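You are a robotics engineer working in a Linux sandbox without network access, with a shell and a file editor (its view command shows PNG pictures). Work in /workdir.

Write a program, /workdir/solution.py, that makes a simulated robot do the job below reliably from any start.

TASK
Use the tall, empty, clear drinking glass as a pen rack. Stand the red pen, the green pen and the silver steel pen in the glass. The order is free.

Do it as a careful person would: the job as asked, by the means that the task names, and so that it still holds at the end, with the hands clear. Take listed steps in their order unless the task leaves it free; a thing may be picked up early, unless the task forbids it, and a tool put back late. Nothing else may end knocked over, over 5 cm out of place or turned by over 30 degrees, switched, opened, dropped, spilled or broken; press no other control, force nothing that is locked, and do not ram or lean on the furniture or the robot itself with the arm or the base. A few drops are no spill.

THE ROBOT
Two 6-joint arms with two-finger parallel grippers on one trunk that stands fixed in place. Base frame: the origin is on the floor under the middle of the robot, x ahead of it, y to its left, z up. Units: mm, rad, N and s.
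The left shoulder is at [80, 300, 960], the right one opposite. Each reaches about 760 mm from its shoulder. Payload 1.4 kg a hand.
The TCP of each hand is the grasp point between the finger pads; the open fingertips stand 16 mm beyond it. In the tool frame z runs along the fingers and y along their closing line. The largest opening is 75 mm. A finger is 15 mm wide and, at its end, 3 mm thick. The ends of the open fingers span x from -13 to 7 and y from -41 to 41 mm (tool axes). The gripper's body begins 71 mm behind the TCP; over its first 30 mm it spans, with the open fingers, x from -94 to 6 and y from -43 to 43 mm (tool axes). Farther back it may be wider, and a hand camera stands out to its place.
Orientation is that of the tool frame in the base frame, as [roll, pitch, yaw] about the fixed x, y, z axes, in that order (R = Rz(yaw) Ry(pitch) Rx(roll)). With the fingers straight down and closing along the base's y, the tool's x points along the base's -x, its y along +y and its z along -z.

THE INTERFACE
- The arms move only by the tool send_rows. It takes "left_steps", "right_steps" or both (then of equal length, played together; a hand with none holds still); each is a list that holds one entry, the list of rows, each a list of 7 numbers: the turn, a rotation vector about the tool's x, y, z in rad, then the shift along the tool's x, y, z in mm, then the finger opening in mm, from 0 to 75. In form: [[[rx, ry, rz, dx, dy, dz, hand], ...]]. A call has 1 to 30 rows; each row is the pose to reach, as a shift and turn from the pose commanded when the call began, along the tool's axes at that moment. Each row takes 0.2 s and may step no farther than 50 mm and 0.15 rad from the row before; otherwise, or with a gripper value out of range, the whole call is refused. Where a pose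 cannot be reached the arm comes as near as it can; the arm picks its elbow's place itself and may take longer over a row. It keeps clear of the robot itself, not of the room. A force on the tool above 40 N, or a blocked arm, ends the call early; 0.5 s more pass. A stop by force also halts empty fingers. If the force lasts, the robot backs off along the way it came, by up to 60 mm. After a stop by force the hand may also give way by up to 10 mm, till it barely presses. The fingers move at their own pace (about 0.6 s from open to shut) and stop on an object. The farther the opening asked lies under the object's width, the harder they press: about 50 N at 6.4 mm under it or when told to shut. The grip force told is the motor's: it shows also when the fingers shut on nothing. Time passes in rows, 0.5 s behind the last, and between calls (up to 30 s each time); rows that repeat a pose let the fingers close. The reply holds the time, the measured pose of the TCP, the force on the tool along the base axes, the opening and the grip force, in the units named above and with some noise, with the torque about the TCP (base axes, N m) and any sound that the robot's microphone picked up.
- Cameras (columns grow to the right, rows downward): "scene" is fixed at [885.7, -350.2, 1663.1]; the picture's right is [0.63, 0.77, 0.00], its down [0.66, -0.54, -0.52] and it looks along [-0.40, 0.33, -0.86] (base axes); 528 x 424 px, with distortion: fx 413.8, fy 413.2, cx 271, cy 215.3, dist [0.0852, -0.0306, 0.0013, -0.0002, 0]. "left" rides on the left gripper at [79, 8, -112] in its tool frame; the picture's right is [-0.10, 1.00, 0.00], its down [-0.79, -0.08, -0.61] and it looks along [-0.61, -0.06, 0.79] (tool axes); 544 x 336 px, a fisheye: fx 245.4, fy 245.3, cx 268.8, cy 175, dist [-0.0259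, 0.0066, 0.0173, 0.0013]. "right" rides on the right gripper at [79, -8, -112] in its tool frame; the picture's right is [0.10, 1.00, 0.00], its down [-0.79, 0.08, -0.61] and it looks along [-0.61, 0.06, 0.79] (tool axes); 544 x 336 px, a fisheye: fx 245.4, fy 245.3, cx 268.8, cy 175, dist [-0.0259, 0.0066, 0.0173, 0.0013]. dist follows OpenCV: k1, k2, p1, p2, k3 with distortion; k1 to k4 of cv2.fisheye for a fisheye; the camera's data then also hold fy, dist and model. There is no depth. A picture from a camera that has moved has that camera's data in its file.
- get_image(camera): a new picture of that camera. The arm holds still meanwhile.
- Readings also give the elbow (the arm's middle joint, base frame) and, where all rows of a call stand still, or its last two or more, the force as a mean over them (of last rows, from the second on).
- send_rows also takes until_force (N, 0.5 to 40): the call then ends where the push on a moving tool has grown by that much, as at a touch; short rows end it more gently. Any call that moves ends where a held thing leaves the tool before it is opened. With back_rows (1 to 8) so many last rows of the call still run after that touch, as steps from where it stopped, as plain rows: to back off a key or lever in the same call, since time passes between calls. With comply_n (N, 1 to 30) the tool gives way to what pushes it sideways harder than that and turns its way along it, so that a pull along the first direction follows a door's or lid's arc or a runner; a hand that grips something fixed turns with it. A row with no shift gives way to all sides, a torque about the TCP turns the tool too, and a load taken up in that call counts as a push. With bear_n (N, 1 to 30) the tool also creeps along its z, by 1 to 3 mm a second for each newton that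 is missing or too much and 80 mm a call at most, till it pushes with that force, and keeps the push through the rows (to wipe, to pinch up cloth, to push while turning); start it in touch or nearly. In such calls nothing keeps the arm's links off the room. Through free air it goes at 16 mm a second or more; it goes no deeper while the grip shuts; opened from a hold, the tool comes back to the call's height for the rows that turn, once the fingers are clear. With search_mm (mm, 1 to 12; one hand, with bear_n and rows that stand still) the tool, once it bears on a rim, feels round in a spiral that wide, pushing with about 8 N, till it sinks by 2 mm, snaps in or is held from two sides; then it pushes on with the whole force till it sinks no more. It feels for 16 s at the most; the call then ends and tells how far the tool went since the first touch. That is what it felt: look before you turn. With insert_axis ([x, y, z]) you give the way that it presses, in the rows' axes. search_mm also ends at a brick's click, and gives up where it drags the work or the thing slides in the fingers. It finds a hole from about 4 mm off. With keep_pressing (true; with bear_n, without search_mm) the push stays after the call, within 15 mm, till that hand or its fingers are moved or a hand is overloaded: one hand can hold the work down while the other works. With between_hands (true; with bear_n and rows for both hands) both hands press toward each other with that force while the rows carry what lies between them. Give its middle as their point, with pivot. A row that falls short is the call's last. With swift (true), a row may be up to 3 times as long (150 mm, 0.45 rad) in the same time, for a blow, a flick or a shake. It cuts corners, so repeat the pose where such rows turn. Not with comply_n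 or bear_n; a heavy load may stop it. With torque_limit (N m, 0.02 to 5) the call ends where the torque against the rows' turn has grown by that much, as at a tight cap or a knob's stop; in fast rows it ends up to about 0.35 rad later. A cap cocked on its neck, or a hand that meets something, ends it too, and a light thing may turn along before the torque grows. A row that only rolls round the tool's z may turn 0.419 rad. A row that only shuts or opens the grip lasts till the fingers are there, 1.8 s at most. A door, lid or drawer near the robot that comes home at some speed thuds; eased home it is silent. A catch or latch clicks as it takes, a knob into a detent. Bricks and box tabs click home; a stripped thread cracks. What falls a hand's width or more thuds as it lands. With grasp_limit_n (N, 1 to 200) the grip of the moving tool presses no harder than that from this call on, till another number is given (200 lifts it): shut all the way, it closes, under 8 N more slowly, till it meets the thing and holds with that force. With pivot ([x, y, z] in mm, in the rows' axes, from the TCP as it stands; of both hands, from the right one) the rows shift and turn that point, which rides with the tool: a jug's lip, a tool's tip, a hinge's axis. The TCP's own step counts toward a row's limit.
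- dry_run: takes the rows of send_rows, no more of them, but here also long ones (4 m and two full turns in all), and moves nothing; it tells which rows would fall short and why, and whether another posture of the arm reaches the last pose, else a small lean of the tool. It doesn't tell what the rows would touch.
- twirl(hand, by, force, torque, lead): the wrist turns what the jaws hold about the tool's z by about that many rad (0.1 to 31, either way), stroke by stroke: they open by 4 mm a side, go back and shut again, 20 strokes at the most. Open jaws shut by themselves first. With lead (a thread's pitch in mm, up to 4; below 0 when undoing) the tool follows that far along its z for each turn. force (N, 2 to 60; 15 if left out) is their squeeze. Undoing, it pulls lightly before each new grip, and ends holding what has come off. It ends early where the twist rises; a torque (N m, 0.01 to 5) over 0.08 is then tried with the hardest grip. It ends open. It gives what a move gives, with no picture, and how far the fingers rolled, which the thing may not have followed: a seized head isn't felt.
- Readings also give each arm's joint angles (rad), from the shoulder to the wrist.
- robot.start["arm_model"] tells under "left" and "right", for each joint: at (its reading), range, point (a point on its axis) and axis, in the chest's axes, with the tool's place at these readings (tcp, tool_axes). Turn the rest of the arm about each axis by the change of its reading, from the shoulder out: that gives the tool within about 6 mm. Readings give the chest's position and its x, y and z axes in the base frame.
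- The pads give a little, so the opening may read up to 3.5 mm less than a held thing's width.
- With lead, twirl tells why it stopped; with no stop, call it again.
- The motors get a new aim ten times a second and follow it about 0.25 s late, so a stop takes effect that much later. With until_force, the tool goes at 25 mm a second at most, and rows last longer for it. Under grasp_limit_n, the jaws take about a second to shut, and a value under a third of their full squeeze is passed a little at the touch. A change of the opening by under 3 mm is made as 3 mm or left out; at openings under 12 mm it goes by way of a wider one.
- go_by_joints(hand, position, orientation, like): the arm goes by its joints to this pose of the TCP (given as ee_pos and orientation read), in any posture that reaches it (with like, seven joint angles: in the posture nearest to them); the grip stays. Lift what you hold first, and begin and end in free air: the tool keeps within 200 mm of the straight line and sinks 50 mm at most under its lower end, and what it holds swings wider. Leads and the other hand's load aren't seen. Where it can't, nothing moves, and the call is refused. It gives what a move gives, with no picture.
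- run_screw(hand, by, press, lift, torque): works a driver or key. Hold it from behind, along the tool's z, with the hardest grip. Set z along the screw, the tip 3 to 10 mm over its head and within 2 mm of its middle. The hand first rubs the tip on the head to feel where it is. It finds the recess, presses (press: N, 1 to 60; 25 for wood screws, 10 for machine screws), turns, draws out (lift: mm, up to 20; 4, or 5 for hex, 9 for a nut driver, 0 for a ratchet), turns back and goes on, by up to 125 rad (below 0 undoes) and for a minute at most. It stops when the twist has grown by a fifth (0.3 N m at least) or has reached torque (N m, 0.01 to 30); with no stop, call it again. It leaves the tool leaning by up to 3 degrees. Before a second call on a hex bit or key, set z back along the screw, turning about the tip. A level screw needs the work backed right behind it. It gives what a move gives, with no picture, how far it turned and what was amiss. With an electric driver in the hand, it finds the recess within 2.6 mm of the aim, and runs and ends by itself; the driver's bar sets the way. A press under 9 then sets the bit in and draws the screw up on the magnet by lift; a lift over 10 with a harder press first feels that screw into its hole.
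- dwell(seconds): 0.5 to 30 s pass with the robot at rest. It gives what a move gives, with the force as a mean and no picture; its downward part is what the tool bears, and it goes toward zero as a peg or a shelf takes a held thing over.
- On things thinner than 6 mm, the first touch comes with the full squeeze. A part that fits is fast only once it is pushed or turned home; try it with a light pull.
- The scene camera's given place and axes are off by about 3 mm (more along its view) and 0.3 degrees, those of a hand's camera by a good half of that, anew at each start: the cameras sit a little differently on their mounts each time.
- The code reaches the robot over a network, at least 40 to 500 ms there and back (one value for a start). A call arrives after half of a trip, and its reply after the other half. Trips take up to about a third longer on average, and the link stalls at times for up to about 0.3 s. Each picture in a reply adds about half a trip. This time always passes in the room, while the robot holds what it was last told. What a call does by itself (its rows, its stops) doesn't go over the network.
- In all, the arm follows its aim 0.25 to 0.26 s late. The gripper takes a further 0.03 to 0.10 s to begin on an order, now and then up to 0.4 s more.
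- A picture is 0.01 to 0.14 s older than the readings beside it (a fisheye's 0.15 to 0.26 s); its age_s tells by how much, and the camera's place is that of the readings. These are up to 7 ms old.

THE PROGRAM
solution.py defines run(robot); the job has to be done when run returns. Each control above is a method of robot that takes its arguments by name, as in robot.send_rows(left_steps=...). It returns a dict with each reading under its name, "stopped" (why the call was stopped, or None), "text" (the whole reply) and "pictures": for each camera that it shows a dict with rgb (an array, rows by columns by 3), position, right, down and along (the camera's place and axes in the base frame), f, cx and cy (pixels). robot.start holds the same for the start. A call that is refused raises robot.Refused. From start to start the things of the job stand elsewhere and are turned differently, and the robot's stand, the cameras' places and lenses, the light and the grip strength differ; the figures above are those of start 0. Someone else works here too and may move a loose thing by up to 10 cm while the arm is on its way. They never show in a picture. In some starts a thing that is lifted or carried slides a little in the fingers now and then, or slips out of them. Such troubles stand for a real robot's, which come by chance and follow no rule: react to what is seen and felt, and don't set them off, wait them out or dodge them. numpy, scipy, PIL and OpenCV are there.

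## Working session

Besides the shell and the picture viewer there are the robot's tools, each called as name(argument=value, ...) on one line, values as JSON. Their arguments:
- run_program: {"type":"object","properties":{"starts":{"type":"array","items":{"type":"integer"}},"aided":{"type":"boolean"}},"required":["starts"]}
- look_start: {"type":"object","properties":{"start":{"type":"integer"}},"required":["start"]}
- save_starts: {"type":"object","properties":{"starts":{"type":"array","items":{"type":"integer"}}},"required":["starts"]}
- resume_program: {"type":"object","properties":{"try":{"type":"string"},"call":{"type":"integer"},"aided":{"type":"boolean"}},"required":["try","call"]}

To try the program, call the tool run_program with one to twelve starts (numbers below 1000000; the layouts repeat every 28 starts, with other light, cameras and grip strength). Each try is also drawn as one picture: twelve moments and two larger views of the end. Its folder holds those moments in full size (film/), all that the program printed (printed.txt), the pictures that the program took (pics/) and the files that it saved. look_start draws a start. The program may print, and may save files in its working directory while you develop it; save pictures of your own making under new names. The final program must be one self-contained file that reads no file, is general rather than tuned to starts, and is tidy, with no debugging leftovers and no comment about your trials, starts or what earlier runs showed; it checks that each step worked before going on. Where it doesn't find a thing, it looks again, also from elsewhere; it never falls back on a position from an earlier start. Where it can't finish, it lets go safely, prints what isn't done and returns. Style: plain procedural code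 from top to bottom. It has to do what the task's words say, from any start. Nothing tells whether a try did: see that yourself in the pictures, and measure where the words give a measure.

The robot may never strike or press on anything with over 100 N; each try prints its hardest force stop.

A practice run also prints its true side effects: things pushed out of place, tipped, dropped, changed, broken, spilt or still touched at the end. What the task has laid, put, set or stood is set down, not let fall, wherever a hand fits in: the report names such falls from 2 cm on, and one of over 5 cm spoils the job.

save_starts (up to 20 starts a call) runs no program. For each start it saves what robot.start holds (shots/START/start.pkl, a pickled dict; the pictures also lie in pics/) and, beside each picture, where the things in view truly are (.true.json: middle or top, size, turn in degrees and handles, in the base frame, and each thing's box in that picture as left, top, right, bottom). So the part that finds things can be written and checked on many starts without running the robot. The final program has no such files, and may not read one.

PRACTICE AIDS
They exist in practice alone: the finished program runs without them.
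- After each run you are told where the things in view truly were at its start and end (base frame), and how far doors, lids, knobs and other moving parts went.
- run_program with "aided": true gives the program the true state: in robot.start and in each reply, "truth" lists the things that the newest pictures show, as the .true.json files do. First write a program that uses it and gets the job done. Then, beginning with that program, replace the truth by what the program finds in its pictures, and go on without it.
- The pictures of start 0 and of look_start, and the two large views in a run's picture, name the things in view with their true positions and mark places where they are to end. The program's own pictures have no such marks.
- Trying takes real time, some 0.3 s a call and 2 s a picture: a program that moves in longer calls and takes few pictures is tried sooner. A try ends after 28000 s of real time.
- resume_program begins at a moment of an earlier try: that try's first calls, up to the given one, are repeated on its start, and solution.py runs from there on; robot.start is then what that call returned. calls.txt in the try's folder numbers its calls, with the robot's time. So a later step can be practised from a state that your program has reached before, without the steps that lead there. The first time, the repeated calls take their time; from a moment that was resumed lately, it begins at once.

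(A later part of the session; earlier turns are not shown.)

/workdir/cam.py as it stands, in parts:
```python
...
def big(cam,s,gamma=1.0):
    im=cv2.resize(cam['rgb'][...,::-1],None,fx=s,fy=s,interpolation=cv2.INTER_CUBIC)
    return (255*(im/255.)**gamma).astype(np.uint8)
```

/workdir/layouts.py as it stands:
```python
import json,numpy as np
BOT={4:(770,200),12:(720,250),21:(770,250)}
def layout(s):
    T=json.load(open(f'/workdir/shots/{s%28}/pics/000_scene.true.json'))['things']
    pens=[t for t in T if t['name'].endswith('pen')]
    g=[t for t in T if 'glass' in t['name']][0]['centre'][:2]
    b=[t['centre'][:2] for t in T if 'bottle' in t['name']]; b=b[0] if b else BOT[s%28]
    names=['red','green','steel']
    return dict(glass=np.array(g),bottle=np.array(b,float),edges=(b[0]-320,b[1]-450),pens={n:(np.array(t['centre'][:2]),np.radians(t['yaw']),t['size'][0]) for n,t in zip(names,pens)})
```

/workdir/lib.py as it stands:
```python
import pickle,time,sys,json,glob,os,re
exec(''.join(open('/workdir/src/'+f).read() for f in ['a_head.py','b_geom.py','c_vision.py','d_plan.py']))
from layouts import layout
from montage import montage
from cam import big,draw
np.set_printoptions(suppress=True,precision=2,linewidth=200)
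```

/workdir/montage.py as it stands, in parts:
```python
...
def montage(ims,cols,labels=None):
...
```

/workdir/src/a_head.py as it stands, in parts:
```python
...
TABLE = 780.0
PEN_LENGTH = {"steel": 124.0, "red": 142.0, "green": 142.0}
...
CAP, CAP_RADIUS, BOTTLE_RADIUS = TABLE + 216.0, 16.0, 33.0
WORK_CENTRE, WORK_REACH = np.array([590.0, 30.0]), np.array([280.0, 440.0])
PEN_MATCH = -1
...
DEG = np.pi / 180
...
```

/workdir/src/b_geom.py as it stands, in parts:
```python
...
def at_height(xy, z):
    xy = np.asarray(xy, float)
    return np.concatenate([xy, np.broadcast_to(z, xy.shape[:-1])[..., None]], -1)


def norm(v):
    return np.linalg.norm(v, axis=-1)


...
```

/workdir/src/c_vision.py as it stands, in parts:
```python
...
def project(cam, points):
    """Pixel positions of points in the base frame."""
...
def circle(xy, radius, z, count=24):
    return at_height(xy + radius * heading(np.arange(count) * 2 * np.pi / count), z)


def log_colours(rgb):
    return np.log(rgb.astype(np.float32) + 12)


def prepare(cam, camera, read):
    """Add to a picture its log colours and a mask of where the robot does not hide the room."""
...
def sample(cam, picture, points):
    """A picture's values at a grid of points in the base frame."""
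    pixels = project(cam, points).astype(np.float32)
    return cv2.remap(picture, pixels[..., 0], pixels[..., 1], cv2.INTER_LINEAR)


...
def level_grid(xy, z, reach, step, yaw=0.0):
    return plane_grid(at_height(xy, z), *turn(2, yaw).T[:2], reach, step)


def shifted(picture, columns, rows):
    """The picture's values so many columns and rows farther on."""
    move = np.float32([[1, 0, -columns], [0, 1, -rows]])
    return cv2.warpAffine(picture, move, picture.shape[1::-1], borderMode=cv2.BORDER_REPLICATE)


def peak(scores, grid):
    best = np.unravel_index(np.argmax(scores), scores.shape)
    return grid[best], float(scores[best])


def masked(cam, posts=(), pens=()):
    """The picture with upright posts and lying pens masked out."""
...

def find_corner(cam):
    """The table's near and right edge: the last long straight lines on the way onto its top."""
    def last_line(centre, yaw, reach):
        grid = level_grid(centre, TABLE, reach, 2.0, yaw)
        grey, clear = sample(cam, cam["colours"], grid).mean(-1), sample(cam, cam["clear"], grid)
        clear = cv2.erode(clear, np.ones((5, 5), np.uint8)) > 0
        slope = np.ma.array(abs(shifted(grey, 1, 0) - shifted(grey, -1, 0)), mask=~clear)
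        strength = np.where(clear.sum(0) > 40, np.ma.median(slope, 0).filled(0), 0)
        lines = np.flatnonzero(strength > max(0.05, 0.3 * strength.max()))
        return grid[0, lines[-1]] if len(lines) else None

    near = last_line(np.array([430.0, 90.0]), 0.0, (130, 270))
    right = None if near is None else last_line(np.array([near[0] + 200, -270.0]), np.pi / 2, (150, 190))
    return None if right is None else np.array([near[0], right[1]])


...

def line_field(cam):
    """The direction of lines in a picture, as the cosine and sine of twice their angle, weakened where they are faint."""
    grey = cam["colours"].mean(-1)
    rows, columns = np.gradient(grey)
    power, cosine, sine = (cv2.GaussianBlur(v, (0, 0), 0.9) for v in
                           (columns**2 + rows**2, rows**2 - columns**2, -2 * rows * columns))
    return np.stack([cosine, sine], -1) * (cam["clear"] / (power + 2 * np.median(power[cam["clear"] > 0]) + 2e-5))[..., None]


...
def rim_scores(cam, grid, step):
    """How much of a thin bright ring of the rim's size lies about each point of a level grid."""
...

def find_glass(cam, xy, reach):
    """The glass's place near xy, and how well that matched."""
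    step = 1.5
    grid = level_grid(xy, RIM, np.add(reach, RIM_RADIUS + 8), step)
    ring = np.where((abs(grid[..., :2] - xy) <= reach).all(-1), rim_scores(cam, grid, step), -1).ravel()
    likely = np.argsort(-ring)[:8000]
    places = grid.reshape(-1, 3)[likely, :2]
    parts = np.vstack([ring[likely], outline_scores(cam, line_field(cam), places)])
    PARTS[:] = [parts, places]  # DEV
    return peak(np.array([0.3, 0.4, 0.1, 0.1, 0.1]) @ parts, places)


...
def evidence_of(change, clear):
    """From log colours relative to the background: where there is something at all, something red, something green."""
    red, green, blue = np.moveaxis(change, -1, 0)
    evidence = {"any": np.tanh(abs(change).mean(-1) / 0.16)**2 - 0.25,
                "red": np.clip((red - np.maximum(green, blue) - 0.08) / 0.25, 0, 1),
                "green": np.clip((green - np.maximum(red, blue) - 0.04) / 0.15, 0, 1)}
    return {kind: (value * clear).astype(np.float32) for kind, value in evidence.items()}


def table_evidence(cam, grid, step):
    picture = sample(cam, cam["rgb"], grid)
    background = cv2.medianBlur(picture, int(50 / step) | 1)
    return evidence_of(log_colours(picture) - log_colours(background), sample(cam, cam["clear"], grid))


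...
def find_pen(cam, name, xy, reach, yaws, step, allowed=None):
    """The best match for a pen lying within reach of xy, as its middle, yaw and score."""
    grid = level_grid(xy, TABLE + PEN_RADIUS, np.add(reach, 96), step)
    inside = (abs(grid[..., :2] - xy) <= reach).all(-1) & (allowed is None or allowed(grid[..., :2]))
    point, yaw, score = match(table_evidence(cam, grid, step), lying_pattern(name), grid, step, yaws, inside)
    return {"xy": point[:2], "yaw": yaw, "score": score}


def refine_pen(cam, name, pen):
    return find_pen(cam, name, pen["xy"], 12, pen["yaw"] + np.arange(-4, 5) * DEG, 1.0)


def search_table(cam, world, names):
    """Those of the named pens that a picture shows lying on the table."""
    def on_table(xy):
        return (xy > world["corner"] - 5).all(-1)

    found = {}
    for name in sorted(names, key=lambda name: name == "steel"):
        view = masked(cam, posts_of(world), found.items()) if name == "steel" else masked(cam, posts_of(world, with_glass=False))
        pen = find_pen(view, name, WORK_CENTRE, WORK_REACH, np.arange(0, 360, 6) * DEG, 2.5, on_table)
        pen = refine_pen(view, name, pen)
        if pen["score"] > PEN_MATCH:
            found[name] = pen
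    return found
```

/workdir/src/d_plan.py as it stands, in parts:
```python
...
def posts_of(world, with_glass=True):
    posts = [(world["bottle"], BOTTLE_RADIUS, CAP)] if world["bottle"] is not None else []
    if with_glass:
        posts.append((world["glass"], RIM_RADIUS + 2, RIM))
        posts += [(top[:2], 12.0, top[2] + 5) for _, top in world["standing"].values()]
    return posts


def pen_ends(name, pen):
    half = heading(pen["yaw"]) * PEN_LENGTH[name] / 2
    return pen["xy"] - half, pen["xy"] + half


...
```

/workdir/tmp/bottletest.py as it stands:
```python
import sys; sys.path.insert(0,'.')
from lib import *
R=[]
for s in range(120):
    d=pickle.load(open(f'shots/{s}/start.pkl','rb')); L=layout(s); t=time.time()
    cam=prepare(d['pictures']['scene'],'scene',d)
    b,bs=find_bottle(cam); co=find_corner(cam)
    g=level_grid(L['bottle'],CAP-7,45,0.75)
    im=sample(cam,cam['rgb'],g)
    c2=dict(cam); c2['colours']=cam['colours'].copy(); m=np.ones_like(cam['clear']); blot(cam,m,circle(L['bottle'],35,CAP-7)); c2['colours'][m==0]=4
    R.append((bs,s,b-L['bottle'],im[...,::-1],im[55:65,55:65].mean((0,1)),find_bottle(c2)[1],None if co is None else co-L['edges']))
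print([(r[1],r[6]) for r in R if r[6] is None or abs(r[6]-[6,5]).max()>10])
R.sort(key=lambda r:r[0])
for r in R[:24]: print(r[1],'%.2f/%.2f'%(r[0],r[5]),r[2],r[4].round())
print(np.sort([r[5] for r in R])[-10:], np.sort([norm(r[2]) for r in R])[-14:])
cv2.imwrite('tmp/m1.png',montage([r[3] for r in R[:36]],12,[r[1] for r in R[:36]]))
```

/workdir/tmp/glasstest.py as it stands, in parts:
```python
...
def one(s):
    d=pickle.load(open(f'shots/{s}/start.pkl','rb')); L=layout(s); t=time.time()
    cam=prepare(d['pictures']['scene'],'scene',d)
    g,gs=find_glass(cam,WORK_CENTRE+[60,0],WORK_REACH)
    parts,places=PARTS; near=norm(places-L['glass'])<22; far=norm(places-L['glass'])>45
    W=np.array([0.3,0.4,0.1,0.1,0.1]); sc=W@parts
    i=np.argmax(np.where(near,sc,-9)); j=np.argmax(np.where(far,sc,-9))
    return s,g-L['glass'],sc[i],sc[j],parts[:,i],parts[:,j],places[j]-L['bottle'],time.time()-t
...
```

View /workdir/tmp/m1.png

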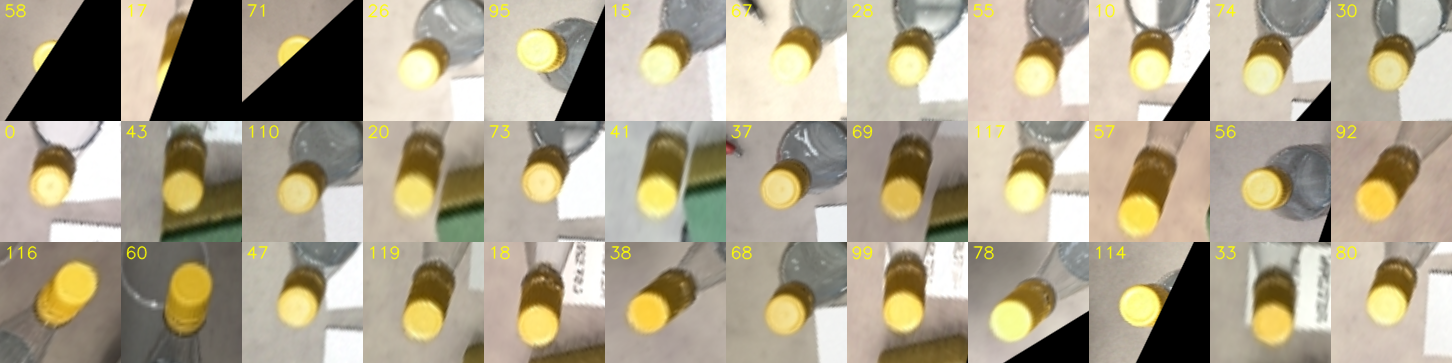

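```bash
cd /workdir && cat > tmp/edgeview.py <<'E'
import sys; sys.path.insert(0,'.')
from lib import *
ims=[];S=[23,29,63,72,100,88,116,55,115]
for s in S:
    d=pickle.load(open(f'shots/{s}/start.pkl','rb')); L=layout(s)
    cam=prepare(d['pictures']['scene'],'scene',d)
    im=big(cam,1); im[cam['clear']==0]=im[cam['clear']==0]//2+np.array([60,0,0],np.uint8)
    ims.append(im)
cv2.imwrite('tmp/m1.png',montage(ims,3,S))
E
python tmp/edgeview.py
```

```text
(no output)
```

View /workdir/tmp/m1.png

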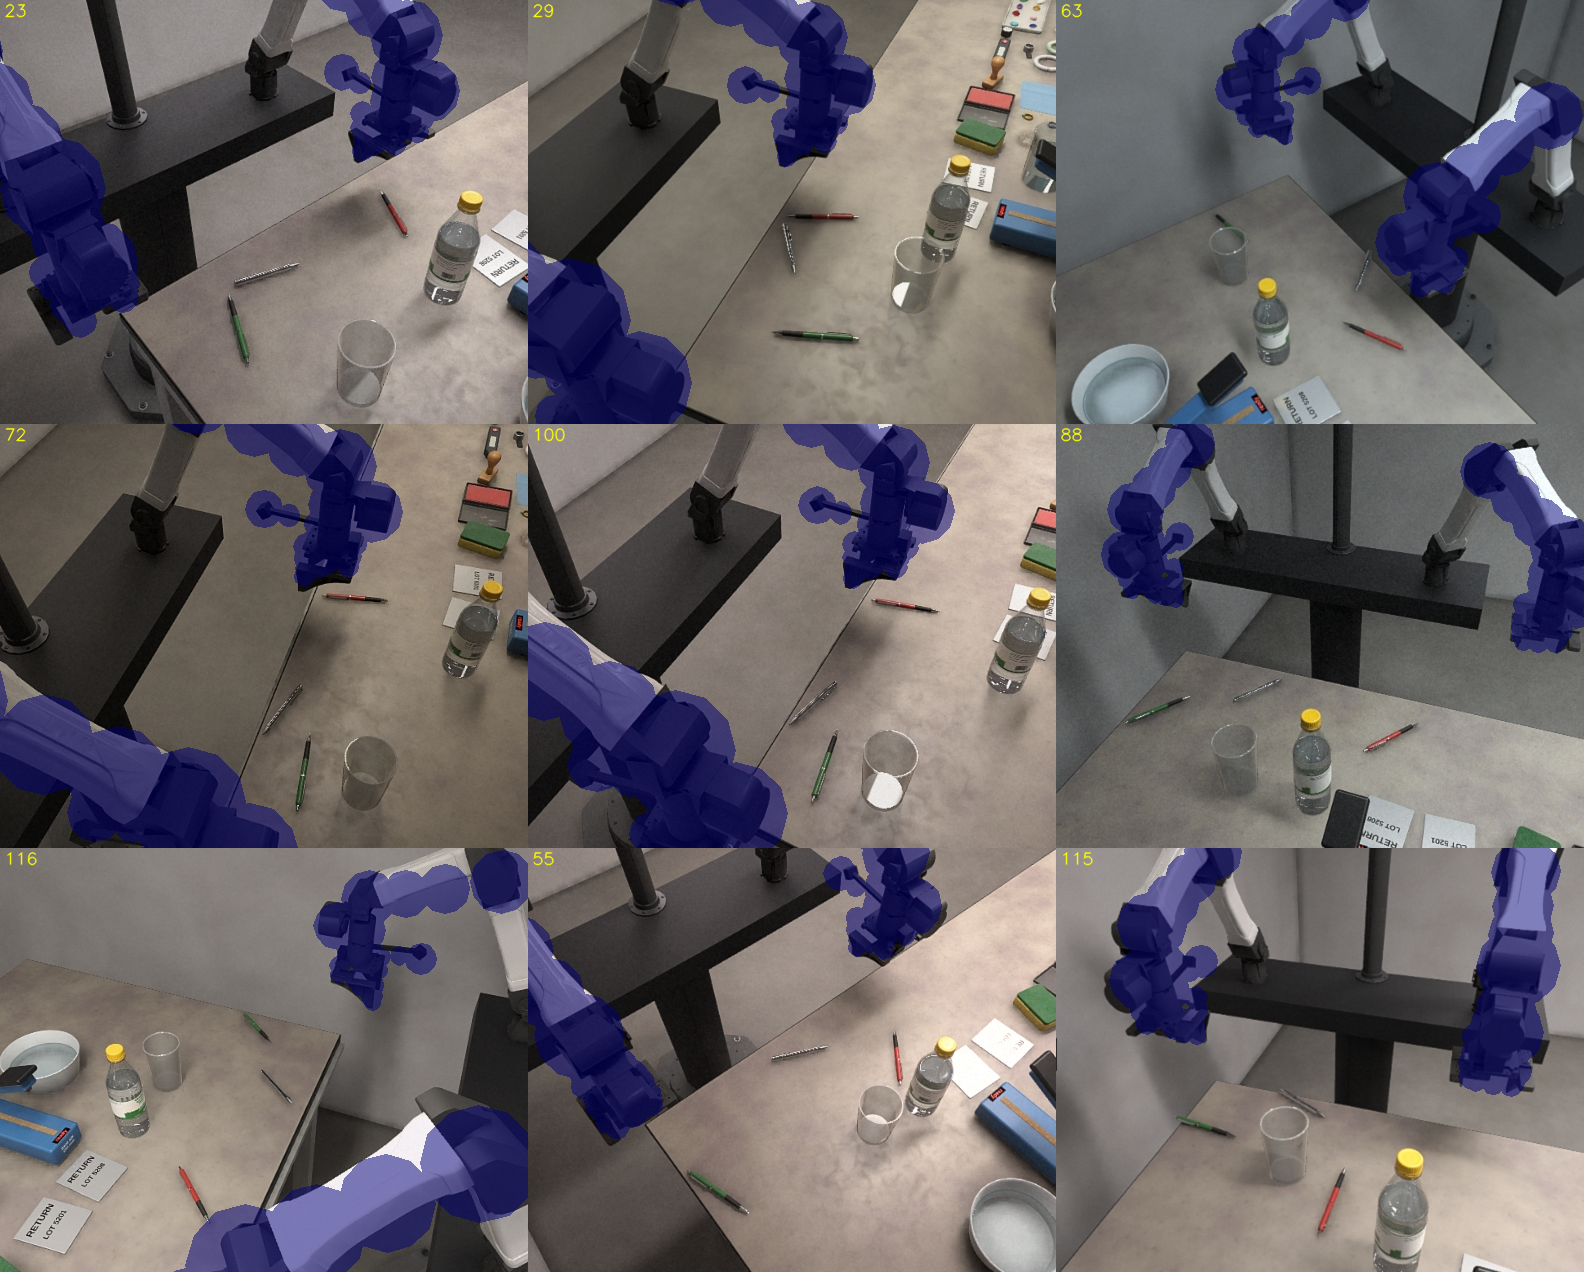

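```bash
cd /workdir && python - <<'E'
s=open('src/c_vision.py').read()
a,b=s.index('def find_corner'),s.index('def line_field')
s=s[:a]+'''def find_edge(cam, centre, yaw, reach):
    """A point on the table's edge: the last long straight line on the way toward yaw. NaN if there is none."""
    grid = level_grid(centre, TABLE, reach, 2.0, yaw)
    grey, clear = sample(cam, cam["colours"], grid).mean(-1), sample(cam, cam["clear"], grid)
    clear = cv2.erode(clear, np.ones((5, 5), np.uint8)) > 0
    slope = np.ma.array(abs(shifted(grey, 1, 0) - shifted(grey, -1, 0)), mask=~clear)
    strength = np.where(clear.sum(0) > 40, np.ma.median(slope, 0).filled(0), 0)
    lines = np.flatnonzero((strength > max(0.05, 0.3 * strength.max())) & (strength > np.roll(strength, 1)))
    return grid[0, lines[-1]] if len(lines) else np.full(3, np.nan)


def find_bottle(cam):
    """The bottle's place, from its round, bright yellow cap, and how well that matched."""
    grid = level_grid(WORK_CENTRE + [100, 0], CAP - 3, (250, WORK_REACH[1]), 2.0)
    colours = sample(cam, cam["colours"], grid) - np.median(cam["colours"][cam["clear"] > 0], 0)
    yellow = np.clip((colours[..., :2].min(-1) - colours[..., 2] - 0.12) / 0.2, 0, 1) * sample(cam, cam["clear"], grid)
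    yellow *= np.clip(0.5 + (colours[..., 0] - cv2.blur(colours[..., 0], (41, 41))), 0.2, 1)
    radius = norm(np.indices((35, 35)).T - 17) * 2.0
    disc, surround = radius < CAP_RADIUS, abs(radius - CAP_RADIUS - 12) < 5
    point, score = peak(cv2.filter2D(yellow, -1, disc / disc.sum() - surround / surround.sum()), grid)
    return point[:2], score


'''+s[b:]
s=s.replace('''def find_glass(cam, xy, reach):''','''def find_glass(cam, xy, reach, bottle):''').replace('''    ring = np.where((abs(grid[..., :2] - xy) <= reach).all(-1), rim_scores(cam, grid, step), -1).ravel()
''','''    allowed = (abs(grid[..., :2] - xy) <= reach).all(-1) & (bottle is None or norm(grid[..., :2] - bottle) > 58)
    ring = np.where(allowed, rim_scores(cam, grid, step), -1).ravel()
''')
open('src/c_vision.py','w').write(s)
s=open('tmp/bottletest.py').read()
s=s.replace("co=find_corner(cam)","co=np.array([find_edge(cam,np.array([430.,90]),0.,(130,270))[0],find_edge(cam,np.array([640.,-270]),np.pi/2,(150,190))[1]])").replace("if r[6] is None or abs(r[6]-[6,5]).max()>10","if not abs(r[6]-[3,3]).max()<11")
open('tmp/bottletest.py','w').write(s)
s=open('tmp/glasstest.py').read()
s=s.replace("WORK_REACH)","WORK_REACH,find_bottle(cam)[0])").replace("R[:25]","R[:10]")
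open('tmp/glasstest.py','w').write(s)
E
cat > tmp/pentest.py <<'E'
import sys; sys.path.insert(0,'.')
from lib import *
from multiprocessing import Pool
cv2.setNumThreads(1)
def one(s):
    d=pickle.load(open(f'shots/{s}/start.pkl','rb')); L=layout(s); t=time.time()
    cam=prepare(d['pictures']['scene'],'scene',d)
    w=dict(glass=L['glass'],bottle=L['bottle'],corner=np.array(L['edges'])-10,standing={})
    P=search_table(cam,w,list(PEN_LENGTH)); t=time.time()-t
    c2=masked(cam,pens=[(n,dict(xy=v[0],yaw=v[1])) for n,v in L['pens'].items()]+list(P.items()))
    P2=search_table(c2,w,list(PEN_LENGTH))
    return [(s,n,P[n]['xy']-L['pens'][n][0],((P[n]['yaw']-L['pens'][n][1])/DEG+90)%(360 if n!='steel' else 180)-90,P[n]['score'],P2[n]['score'],P2[n]['xy']-L['edges'],t) for n in PEN_LENGTH]
if __name__=='__main__':
    with Pool(2) as p:
        R=sum(p.map(one,range(int(sys.argv[1]),int(sys.argv[2]))),[])
    for n in PEN_LENGTH:
        Q=[r for r in R if r[1]==n]; Q.sort(key=lambda r:r[4]-r[5]-(norm(r[2])>25)-(abs(r[3])>6))
        for r in Q[:9]: print(r[0],n,r[2].round(),'%.0f  %.2f/%.2f'%r[3:6],r[6].round(),'%.1fs'%r[7])
        print(np.percentile([r[4] for r in Q],[0,2,5,25,50,100]),np.percentile([r[5] for r in Q],[0,50,75,95,98,100]),np.percentile([norm(r[2]) for r in Q],[50,90,98,100]))
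E
export OMP_NUM_THREADS=1; python tmp/bottletest.py; python tmp/glasstest.py; time python tmp/pentest.py 0 40
```

```text
[(23, array([20.,  0.])), (29, array([ 8., nan])), (32, array([14.,  0.])), (42, array([ 6., -8.])), (50, array([14.,  2.])), (51, array([16.,  4.])), (60, array([ 12., -10.])), (67, array([14.,  2.])), (72, array([10., nan])), (87, array([14.,  4.])), (88, array([14.,  8.])), (95, array([  2., -12.])), (100, array([ 6., nan])), (115, array([16.,  2.])), (116, array([ 12., -14.]))]
26 0.19/0.14 [ 4. -2.] [255. 255. 214.]
67 0.21/0.00 [ 12. -12.] [254. 254. 202.]
58 0.25/0.00 [-14.  -6.] [0. 0. 0.]
74 0.34/0.00 [0. 0.] [226. 211. 134.]
15 0.36/0.14 [ 0. -2.] [253. 254. 198.]
17 0.36/0.00 [ -6. -20.] [0. 0. 0.]
71 0.39/0.00 [-6. -6.] [0. 0. 0.]
10 0.48/0.00 [ 2. -2.] [255. 254. 194.]
30 0.50/0.14 [-2.  4.] [232. 220. 153.]
80 0.51/0.02 [-2. -4.] [254. 250. 167.]
0 0.54/0.34 [-8.  0.] [253. 241. 160.]
76 0.55/0.28 [-6. 12.] [110.  82.  17.]
32 0.55/0.33 [6. 0.] [253. 249. 123.]
51 0.56/0.00 [4. 2.] [255. 248. 138.]
36 0.57/0.35 [-4. -2.] [254. 245. 156.]
109 0.59/0.12 [-2.  4.] [249. 226. 122.]
55 0.60/0.60 [ 78. 160.] [224. 202. 118.]
28 0.61/0.61 [ 60. 156.] [254. 254. 192.]
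24 0.62/0.00 [0. 6.] [225. 206. 113.]
73 0.62/0.13 [-2. -2.] [252. 235. 167.]
27 0.63/0.29 [-6. -2.] [247. 214. 127.]
23 0.64/0.01 [8. 0.] [247. 219. 106.]
47 0.65/0.01 [-2. -2.] [253. 239. 159.]
35 0.65/0.27 [-4. -2.] [247. 229. 110.]
[0.82 0.83 0.83 0.83 0.85 0.85 0.86 0.88 0.89 0.9 ] [ 74.24  74.67  80.72  88.81  90.97  91.3   97.02  99.04 126.82 127.01 133.78 137.2  167.14 178.  ]
 41 [-4. -1.] 0.53/0.50 [0.13 0.6  0.75 0.8  0.9 ] [0.22 0.51 0.74 0.88 0.67] [-12.  36.] 0.3
 55 [6. 6.] 0.71/0.58 [0.49 0.84 0.86 0.68 0.7 ] [0.33 0.63 0.53 0.85 0.87] [ 6. 10.] 0.3
 96 [-4.  0.] 0.48/0.32 [0.15 0.59 0.67 0.7  0.65] [0.14 0.22 0.28 0.9  0.72] [-282. -308.] 0.3
 27 [-4. -4.] 0.57/0.38 [0.27 0.62 0.79 0.92 0.76] [0.1  0.56 0.34 0.49 0.46] [ 26. 117.] 0.7
 28 [ 2. -2.] 0.77/0.56 [0.66 0.9  0.87 0.56 0.71] [0.35 0.66 0.22 0.81 0.88] [0. 4.] 0.5
 40 [2. 4.] 0.54/0.32 [0.18 0.67 0.73 0.74 0.69] [0.16 0.24 0.28 0.7  0.85] [-296. -295.] 0.4
117 [-1.  2.] 0.69/0.48 [0.47 0.81 0.86 0.68 0.77] [0.29 0.53 0.08 0.88 0.81] [-7. 18.] 0.3
 89 [0. 3.] 0.71/0.49 [0.44 0.85 0.9  0.66 0.86] [0.36 0.53 0.13 0.88 0.68] [-7. 20.] 0.3
 83 [-1. -2.] 0.48/0.26 [0.23 0.51 0.78 0.79 0.52] [ 0.13  0.43 -0.24  0.52  0.19] [ -4. 129.] 0.3
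 60 [ 6. -6.] 0.50/0.26 [ 0.6   0.58  0.29 -0.21  0.77] [ 0.24  0.43  0.   -0.3   0.46] [-12. 210.] 0.3
[0.48 0.48 0.5  0.51 0.53 0.53 0.54 0.56 0.57 0.57 0.57 0.58 0.59 0.59 0.61 0.62 0.63 0.63 0.64 0.64 0.64 0.66 0.66 0.67 0.67 0.68 0.68 0.69 0.69 0.69 0.69 0.69 0.7  0.7  0.7  0.7  0.71 0.71 0.71
 0.71 0.71 0.71 0.72 0.72 0.72 0.72 0.73 0.73 0.74 0.74 0.74 0.74 0.74 0.74 0.74 0.75 0.75 0.75 0.76 0.76 0.76 0.76 0.76 0.76 0.77 0.77 0.77 0.77 0.77 0.77 0.78 0.78 0.78 0.78 0.78 0.78 0.79 0.79
 0.79 0.79 0.79 0.79 0.79 0.79 0.79 0.79 0.8  0.8  0.8  0.8  0.8  0.8  0.8  0.8  0.8  0.81 0.81 0.81 0.82 0.82 0.83 0.83 0.83 0.83 0.83 0.83 0.84 0.84 0.84 0.84 0.85 0.85 0.85 0.85 0.85 0.85 0.86
 0.86 0.87 0.88]
[0.13 0.15 0.15 0.16 0.17 0.18 0.19 0.19 0.2  0.2  0.21 0.21 0.21 0.21 0.21 0.21 0.22 0.22 0.22 0.23 0.23 0.23 0.23 0.23 0.23 0.24 0.24 0.24 0.24 0.24 0.24 0.25 0.25 0.25 0.25 0.25 0.25 0.26 0.26
 0.26 0.26 0.26 0.26 0.26 0.26 0.26 0.27 0.27 0.27 0.27 0.27 0.27 0.28 0.28 0.28 0.28 0.28 0.28 0.28 0.28 0.29 0.29 0.29 0.29 0.29 0.29 0.29 0.29 0.3  0.3  0.3  0.3  0.3  0.3  0.31 0.31 0.31 0.31
 0.31 0.32 0.32 0.32 0.32 0.33 0.33 0.33 0.34 0.34 0.34 0.34 0.35 0.35 0.36 0.36 0.36 0.37 0.37 0.38 0.38 0.39 0.4  0.42 0.42 0.42 0.43 0.43 0.43 0.44 0.45 0.45 0.46 0.46 0.46 0.47 0.48 0.48 0.49
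 0.5  0.56 0.58]
[0.64 0.83 0.75 0.67 0.68] [0.16 0.34 0.27 0.49 0.45]
[3.6  3.88] [ 9.01  9.19  9.22  9.34  9.55  9.71 10.11 10.97 11.01 11.66]
31 steel [ -31. -146.] 25  0.54/0.57 [-12. 139.] 2.9s
29 steel [300. 211.] -38  0.54/0.51 [-12. 602.] 2.9s
7 steel [  24. -390.] -50  0.59/0.56 [250.  -1.] 2.9s
16 steel [-58. 109.] -30  0.43/0.38 [-24. 140.] 2.8s
35 steel [ 150. -389.] -32  0.59/0.54 [313.  -4.] 3.5s
15 steel [377. 280.] -12  0.61/0.54 [140. -14.] 2.9s
34 steel [ 138. -244.] 57  0.54/0.43 [ 68. -14.] 2.6s
13 steel [ 134. -355.] 68  0.56/0.43 [369. 571.] 2.8s
10 steel [ -45. -266.] 16  0.49/0.35 [-14. 602.] 2.8s
[0.43 0.45 0.49 0.58 0.64 0.85] [0.29 0.47 0.54 0.57 0.6  0.62] [  8.69 368.41 428.3  469.31]
33 red [2. 8.] -4  0.62/0.51 [412. 574.] 2.7s
13 red [-2. 13.] -1  0.83/0.63 [435. 614.] 2.8s
11 red [ 3. 12.] -4  0.77/0.53 [402. 606.] 2.7s
29 red [ 0. -2.] 0  0.89/0.65 [448. 602.] 2.9s
5 red [-8.  9.] -4  0.73/0.49 [445. 585.] 3.1s
30 red [-2.  6.] -2  0.84/0.58 [434. 581.] 2.8s
19 red [-6.  2.] 0  0.90/0.60 [432. 599.] 2.8s
38 red [-6.  1.] -4  0.85/0.54 [382. 590.] 2.5s
12 red [ 2. -5.] -3  0.76/0.45 [396. 584.] 2.8s
[0.59 0.61 0.72 0.82 0.88 0.92] [0.17 0.48 0.51 0.6  0.64 0.65] [ 5.12 11.27 12.18 13.24]
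33 green [2. 2.] -2  0.74/0.28 [410. 574.] 2.7s
24 green [-2.  4.] -1  0.74/0.26 [142.   0.] 2.7s
8 green [0. 4.] 1  0.79/0.29 [385.   1.] 2.7s
21 green [-3.  4.] 1  0.80/0.27 [ 2. 80.] 3.2s
4 green [-4.  2.] 1  0.80/0.26 [282.   1.] 2.7s
13 green [-2. 10.] -2  0.83/0.28 [409. 580.] 2.8s
36 green [-7. -2.] 0  0.81/0.27 [405. 551.] 2.8s
19 green [-3. -0.] -1  0.82/0.27 [403. 564.] 2.8s
27 green [-5. -2.] -2  0.82/0.26 [402. 554.] 2.8s
[0.74 0.74 0.79 0.84 0.89 0.94] [0.17 0.25 0.27 0.29 0.29 0.3 ] [ 4.18  9.61 10.36 10.7 ]
real	1m54.896s
user	3m37.421s
sys	0m2.269s
```

```bash
cd /workdir && python - <<'E'
s=open('src/c_vision.py').read()
a,b=s.index('def find_bottle'),s.index('def line_field')
s=s[:a]+'''def find_bottle(cam):
    """The bottle's place, from its round yellow cap, and how well that matched."""
    grid = level_grid(WORK_CENTRE + [100, 0], CAP - 8, (250, WORK_REACH[1]), 2.0)
    colours = sample(cam, cam["colours"], grid) - np.median(cam["colours"][cam["clear"] > 0], 0)
    yellow = np.clip((colours[..., :2].min(-1) - colours[..., 2] - 0.1) / 0.2, 0, 1) * sample(cam, cam["clear"], grid)
    radius = norm(np.indices((47, 47)).T - 23) * 2.0
    disc, surround = radius < CAP_RADIUS + 2, abs(radius - 42) < 2
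    around = cv2.dilate(cv2.blur(yellow, (5, 5)), surround.astype(np.uint8))
    point, score = peak(cv2.filter2D(yellow, -1, disc / disc.sum()) - 0.6 * around, grid)
    return point[:2], score


'''+s[b:]
s=s.replace('''"red": np.clip((red - np.maximum(green, blue) - 0.08) / 0.25, 0, 1),''','''"red": np.clip((red - np.maximum(green, blue) - 0.12) / 0.25, 0, 1),''')
s=s.replace('''    picture = sample(cam, cam["rgb"], grid)
    background = cv2.medianBlur(picture, int(50 / step) | 1)
    return evidence_of(log_colours(picture) - log_colours(background), sample(cam, cam["clear"], grid))
''','''    picture, clear = sample(cam, cam["rgb"], grid), sample(cam, cam["clear"], grid)
    background = log_colours(cv2.medianBlur(picture, int(50 / step) | 1))
    tint = np.diff(background - np.median(cam["colours"][cam["clear"] > 0], 0))
    return evidence_of(log_colours(picture) - background, clear * (norm(tint) < 0.25))
''')
a=s.index('def search_table')
s=s[:a]+'''def table_only(cam, corner):
    """The picture with what lies beyond the table's edges masked out."""
    top = np.ones_like(cam["clear"])
    outline = np.array([(0, 0), (500, 0), (500, 800), (0, 800), (0, 0)]) + corner + 4
    border = np.vstack([np.linspace(a, b, 20) for a, b in zip(outline, outline[1:])])
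    cv2.fillPoly(top, [np.clip(project(cam, at_height(border, TABLE)), -2000, 2000).round().astype(np.int32)], 0)
    return {**cam, "clear": cam["clear"] * (1 - top)}


def search_table(cam, world, names):
    """Those of the named pens that a picture shows lying on the table."""
    cam = table_only(cam, world["corner"])
    found = {}
    for name in sorted(names, key=lambda name: name == "steel"):
        view = masked(cam, posts_of(world), found.items()) if name == "steel" else masked(cam, posts_of(world, with_glass=False))
        pen = find_pen(view, name, WORK_CENTRE, WORK_REACH, np.arange(0, 360, 6) * DEG, 2.5)
        pen = refine_pen(view, name, pen)
        if pen["score"] > PEN_MATCH:
            found[name] = pen
    return found
'''
open('src/c_vision.py','w').write(s)
s=open('tmp/pentest.py').read()
s=s.replace("corner=np.array(L['edges'])-10","corner=np.nan_to_num(np.array([find_edge(cam,np.array([430.,90]),0.,(130,270))[0],find_edge(cam,np.array([640.,-270]),np.pi/2,(150,190))[1]]),nan=-350)")
open('tmp/pentest.py','w').write(s)
E
export OMP_NUM_THREADS=1; python tmp/bottletest.py | tail -n +2;  time python tmp/pentest.py 0 120
```

```text
58 0.21/0.00 [-20.  -8.] [0. 0. 0.]
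71 0.32/0.00 [-10. -12.] [0. 0. 0.]
17 0.34/0.00 [-10. -10.] [0. 0. 0.]
20 0.41/0.71 [52.  8.] [214. 192.  99.]
43 0.42/0.49 [10.  8.] [222. 197. 100.]
41 0.44/0.94 [ 56. -12.] [214. 201. 101.]
26 0.49/0.14 [2. 2.] [255. 255. 214.]
69 0.51/0.82 [54. 18.] [178. 147.  66.]
67 0.60/0.00 [ 8. -8.] [254. 254. 202.]
18 0.62/0.60 [-2. -4.] [123.  90.  23.]
99 0.67/0.61 [ -4. -12.] [255. 236. 121.]
55 0.69/0.29 [8. 2.] [224. 202. 118.]
10 0.70/0.00 [ 2. -4.] [255. 254. 194.]
74 0.70/0.00 [-2.  0.] [226. 211. 134.]
15 0.78/0.00 [ 2. -4.] [253. 254. 198.]
95 0.79/0.00 [-2. -8.] [252. 253. 181.]
28 0.81/0.36 [ 2. -2.] [254. 254. 192.]
117 0.82/0.38 [ 2. -6.] [255. 254. 179.]
30 0.85/0.15 [-2.  2.] [232. 220. 153.]
86 0.88/0.00 [ 2. -8.] [253. 244. 108.]
114 0.91/0.00 [-6.  2.] [254. 254. 148.]
0 0.92/0.22 [-8. -2.] [253. 241. 160.]
110 0.93/0.16 [-2.  6.] [226. 205. 126.]
73 0.93/0.14 [ 0. -4.] [252. 235. 167.]
[0.71 0.74 0.74 0.77 0.78 0.79 0.82 0.85 0.89 0.94] [11.66 11.66 12.   12.65 12.81 12.81 13.42 14.   14.14 15.62 21.54 52.61 56.92 57.27]
15 steel [350. 286.] -19  0.61/0.54 [456. 518.] 3.6s
63 steel [352.  57.] 45  0.38/0.28 [334. 606.] 2.3s
13 steel [344. 216.] -16  0.56/0.43 [375. 688.] 2.7s
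115 steel [277. 332.] 44  0.33/0.19 [166.  70.] 2.6s
99 steel [306. 202.] 82  0.53/0.39 [ 48. 628.] 2.5s
97 steel [262. 238.] -17  0.52/0.38 [408. 564.] 2.4s
88 steel [262. 254.] 37  0.50/0.32 [102. 246.] 2.5s
46 steel [283. 476.] 36  0.54/0.33 [338. 538.] 2.9s
29 steel [300. 211.] -38  0.54/0.31 [ 78. -12.] 2.7s
[0.29 0.33 0.37 0.52 0.62 0.85] [0.16 0.32 0.4  0.47 0.53 0.56] [  7.94  19.27 444.73 554.2 ]
2 red [ 204. -246.] -28  0.32/0.20 [289. 273.] 3.1s
86 red [ 212. -256.] -26  0.32/0.12 [121. 479.] 2.4s
114 red [ 202. -248.] -27  0.32/0.11 [ 22. 547.] 2.5s
33 red [2. 8.] -3  0.56/0.42 [412. 572.] 2.5s
89 red [0. 5.] -3  0.66/0.48 [404. 561.] 2.4s
117 red [-0.  2.] -3  0.69/0.50 [406. 554.] 2.6s
30 red [0. 5.] -3  0.70/0.49 [408. 552.] 3.1s
5 red [-8.  9.] -4  0.68/0.47 [396. 554.] 2.7s
62 red [ 0. -3.] 0  0.38/0.13 [252. 148.] 2.4s
[0.32 0.35 0.56 0.81 0.87 0.94] [0.09 0.21 0.42 0.49 0.5  0.5 ] [  5.39  11.25 203.14 332.07]
84 green [-3.  4.] 2  0.35/0.24 [ 42. 658.] 2.8s
45 green [-4. -6.] 2  0.56/0.17 [282. 552.] 2.9s
79 green [-6. -5.] -5  0.52/0.12 [274. 133.] 2.2s
88 green [4. 7.] -4  0.59/0.19 [352. 559.] 2.5s
62 green [0. 0.] -3  0.54/0.13 [252. 148.] 2.4s
48 green [2. 3.] -3  0.60/0.19 [410. 524.] 2.6s
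104 green [ 5. -4.] -3  0.63/0.19 [408. 524.] 3.0s
63 green [  8. -14.] -1  0.56/0.13 [428. 409.] 2.3s
33 green [2. 2.] -2  0.74/0.25 [272. 232.] 2.5s
[0.35 0.55 0.6  0.82 0.86 0.95] [0.09 0.18 0.22 0.25 0.25 0.27] [ 4.96 10.2  15.67 17.67]
real	5m14.952s
user	10m4.770s
sys	0m6.670s
```

```bash
cd /workdir && cat > tmp/penview.py <<'E'
import sys; sys.path.insert(0,'.')
from lib import *
ims=[];lab=[]
for a in sys.argv[1:]:
    s,n=a.split(':'); s=int(s)
    d=pickle.load(open(f'shots/{s}/start.pkl','rb')); L=layout(s)
    cam=prepare(d['pictures']['scene'],'scene',d)
    co=np.nan_to_num(np.array([find_edge(cam,np.array([430.,90]),0.,(130,270))[0],find_edge(cam,np.array([640.,-270]),np.pi/2,(150,190))[1]]),nan=-350)
    w=dict(glass=L['glass'],bottle=L['bottle'],corner=co,standing={})
    P=search_table(cam,w,list(PEN_LENGTH))
    c=table_only(cam,co)
    g=level_grid(WORK_CENTRE,785,WORK_REACH+40,2.5)
    ev=table_evidence(masked(c,posts_of(w)),g,2.5)
    im=sample(cam,cam['rgb'],g)[...,::-1].copy()
    e=np.stack([ev['any']+.25,ev['green'],ev['red']],-1)
    e=(np.clip(e,0,1)*255).astype(np.uint8); e[...,1]=np.maximum(e[...,1],e[...,0]//2)
    for p in pen_ends(n,P[n]): cv2.circle(im,tuple(((p-g[0,0,:2])/2.5).astype(int).tolist()),4,(0,255,255))
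    t=refine_pen(c,n,dict(xy=L['pens'][n][0],yaw=L['pens'][n][1]))
    ims.append(np.hstack([im,e])); lab.append(a+' %.2f true %.2f'%(P[n]['score'],t['score']))
cv2.imwrite('tmp/m1.png',montage(ims,3,lab))
E
export OMP_NUM_THREADS=1; python tmp/penview.py 15:steel 63:steel 13:steel 115:steel 99:steel 46:steel 2:red 84:green 62:red
```

```text
(no output)
```

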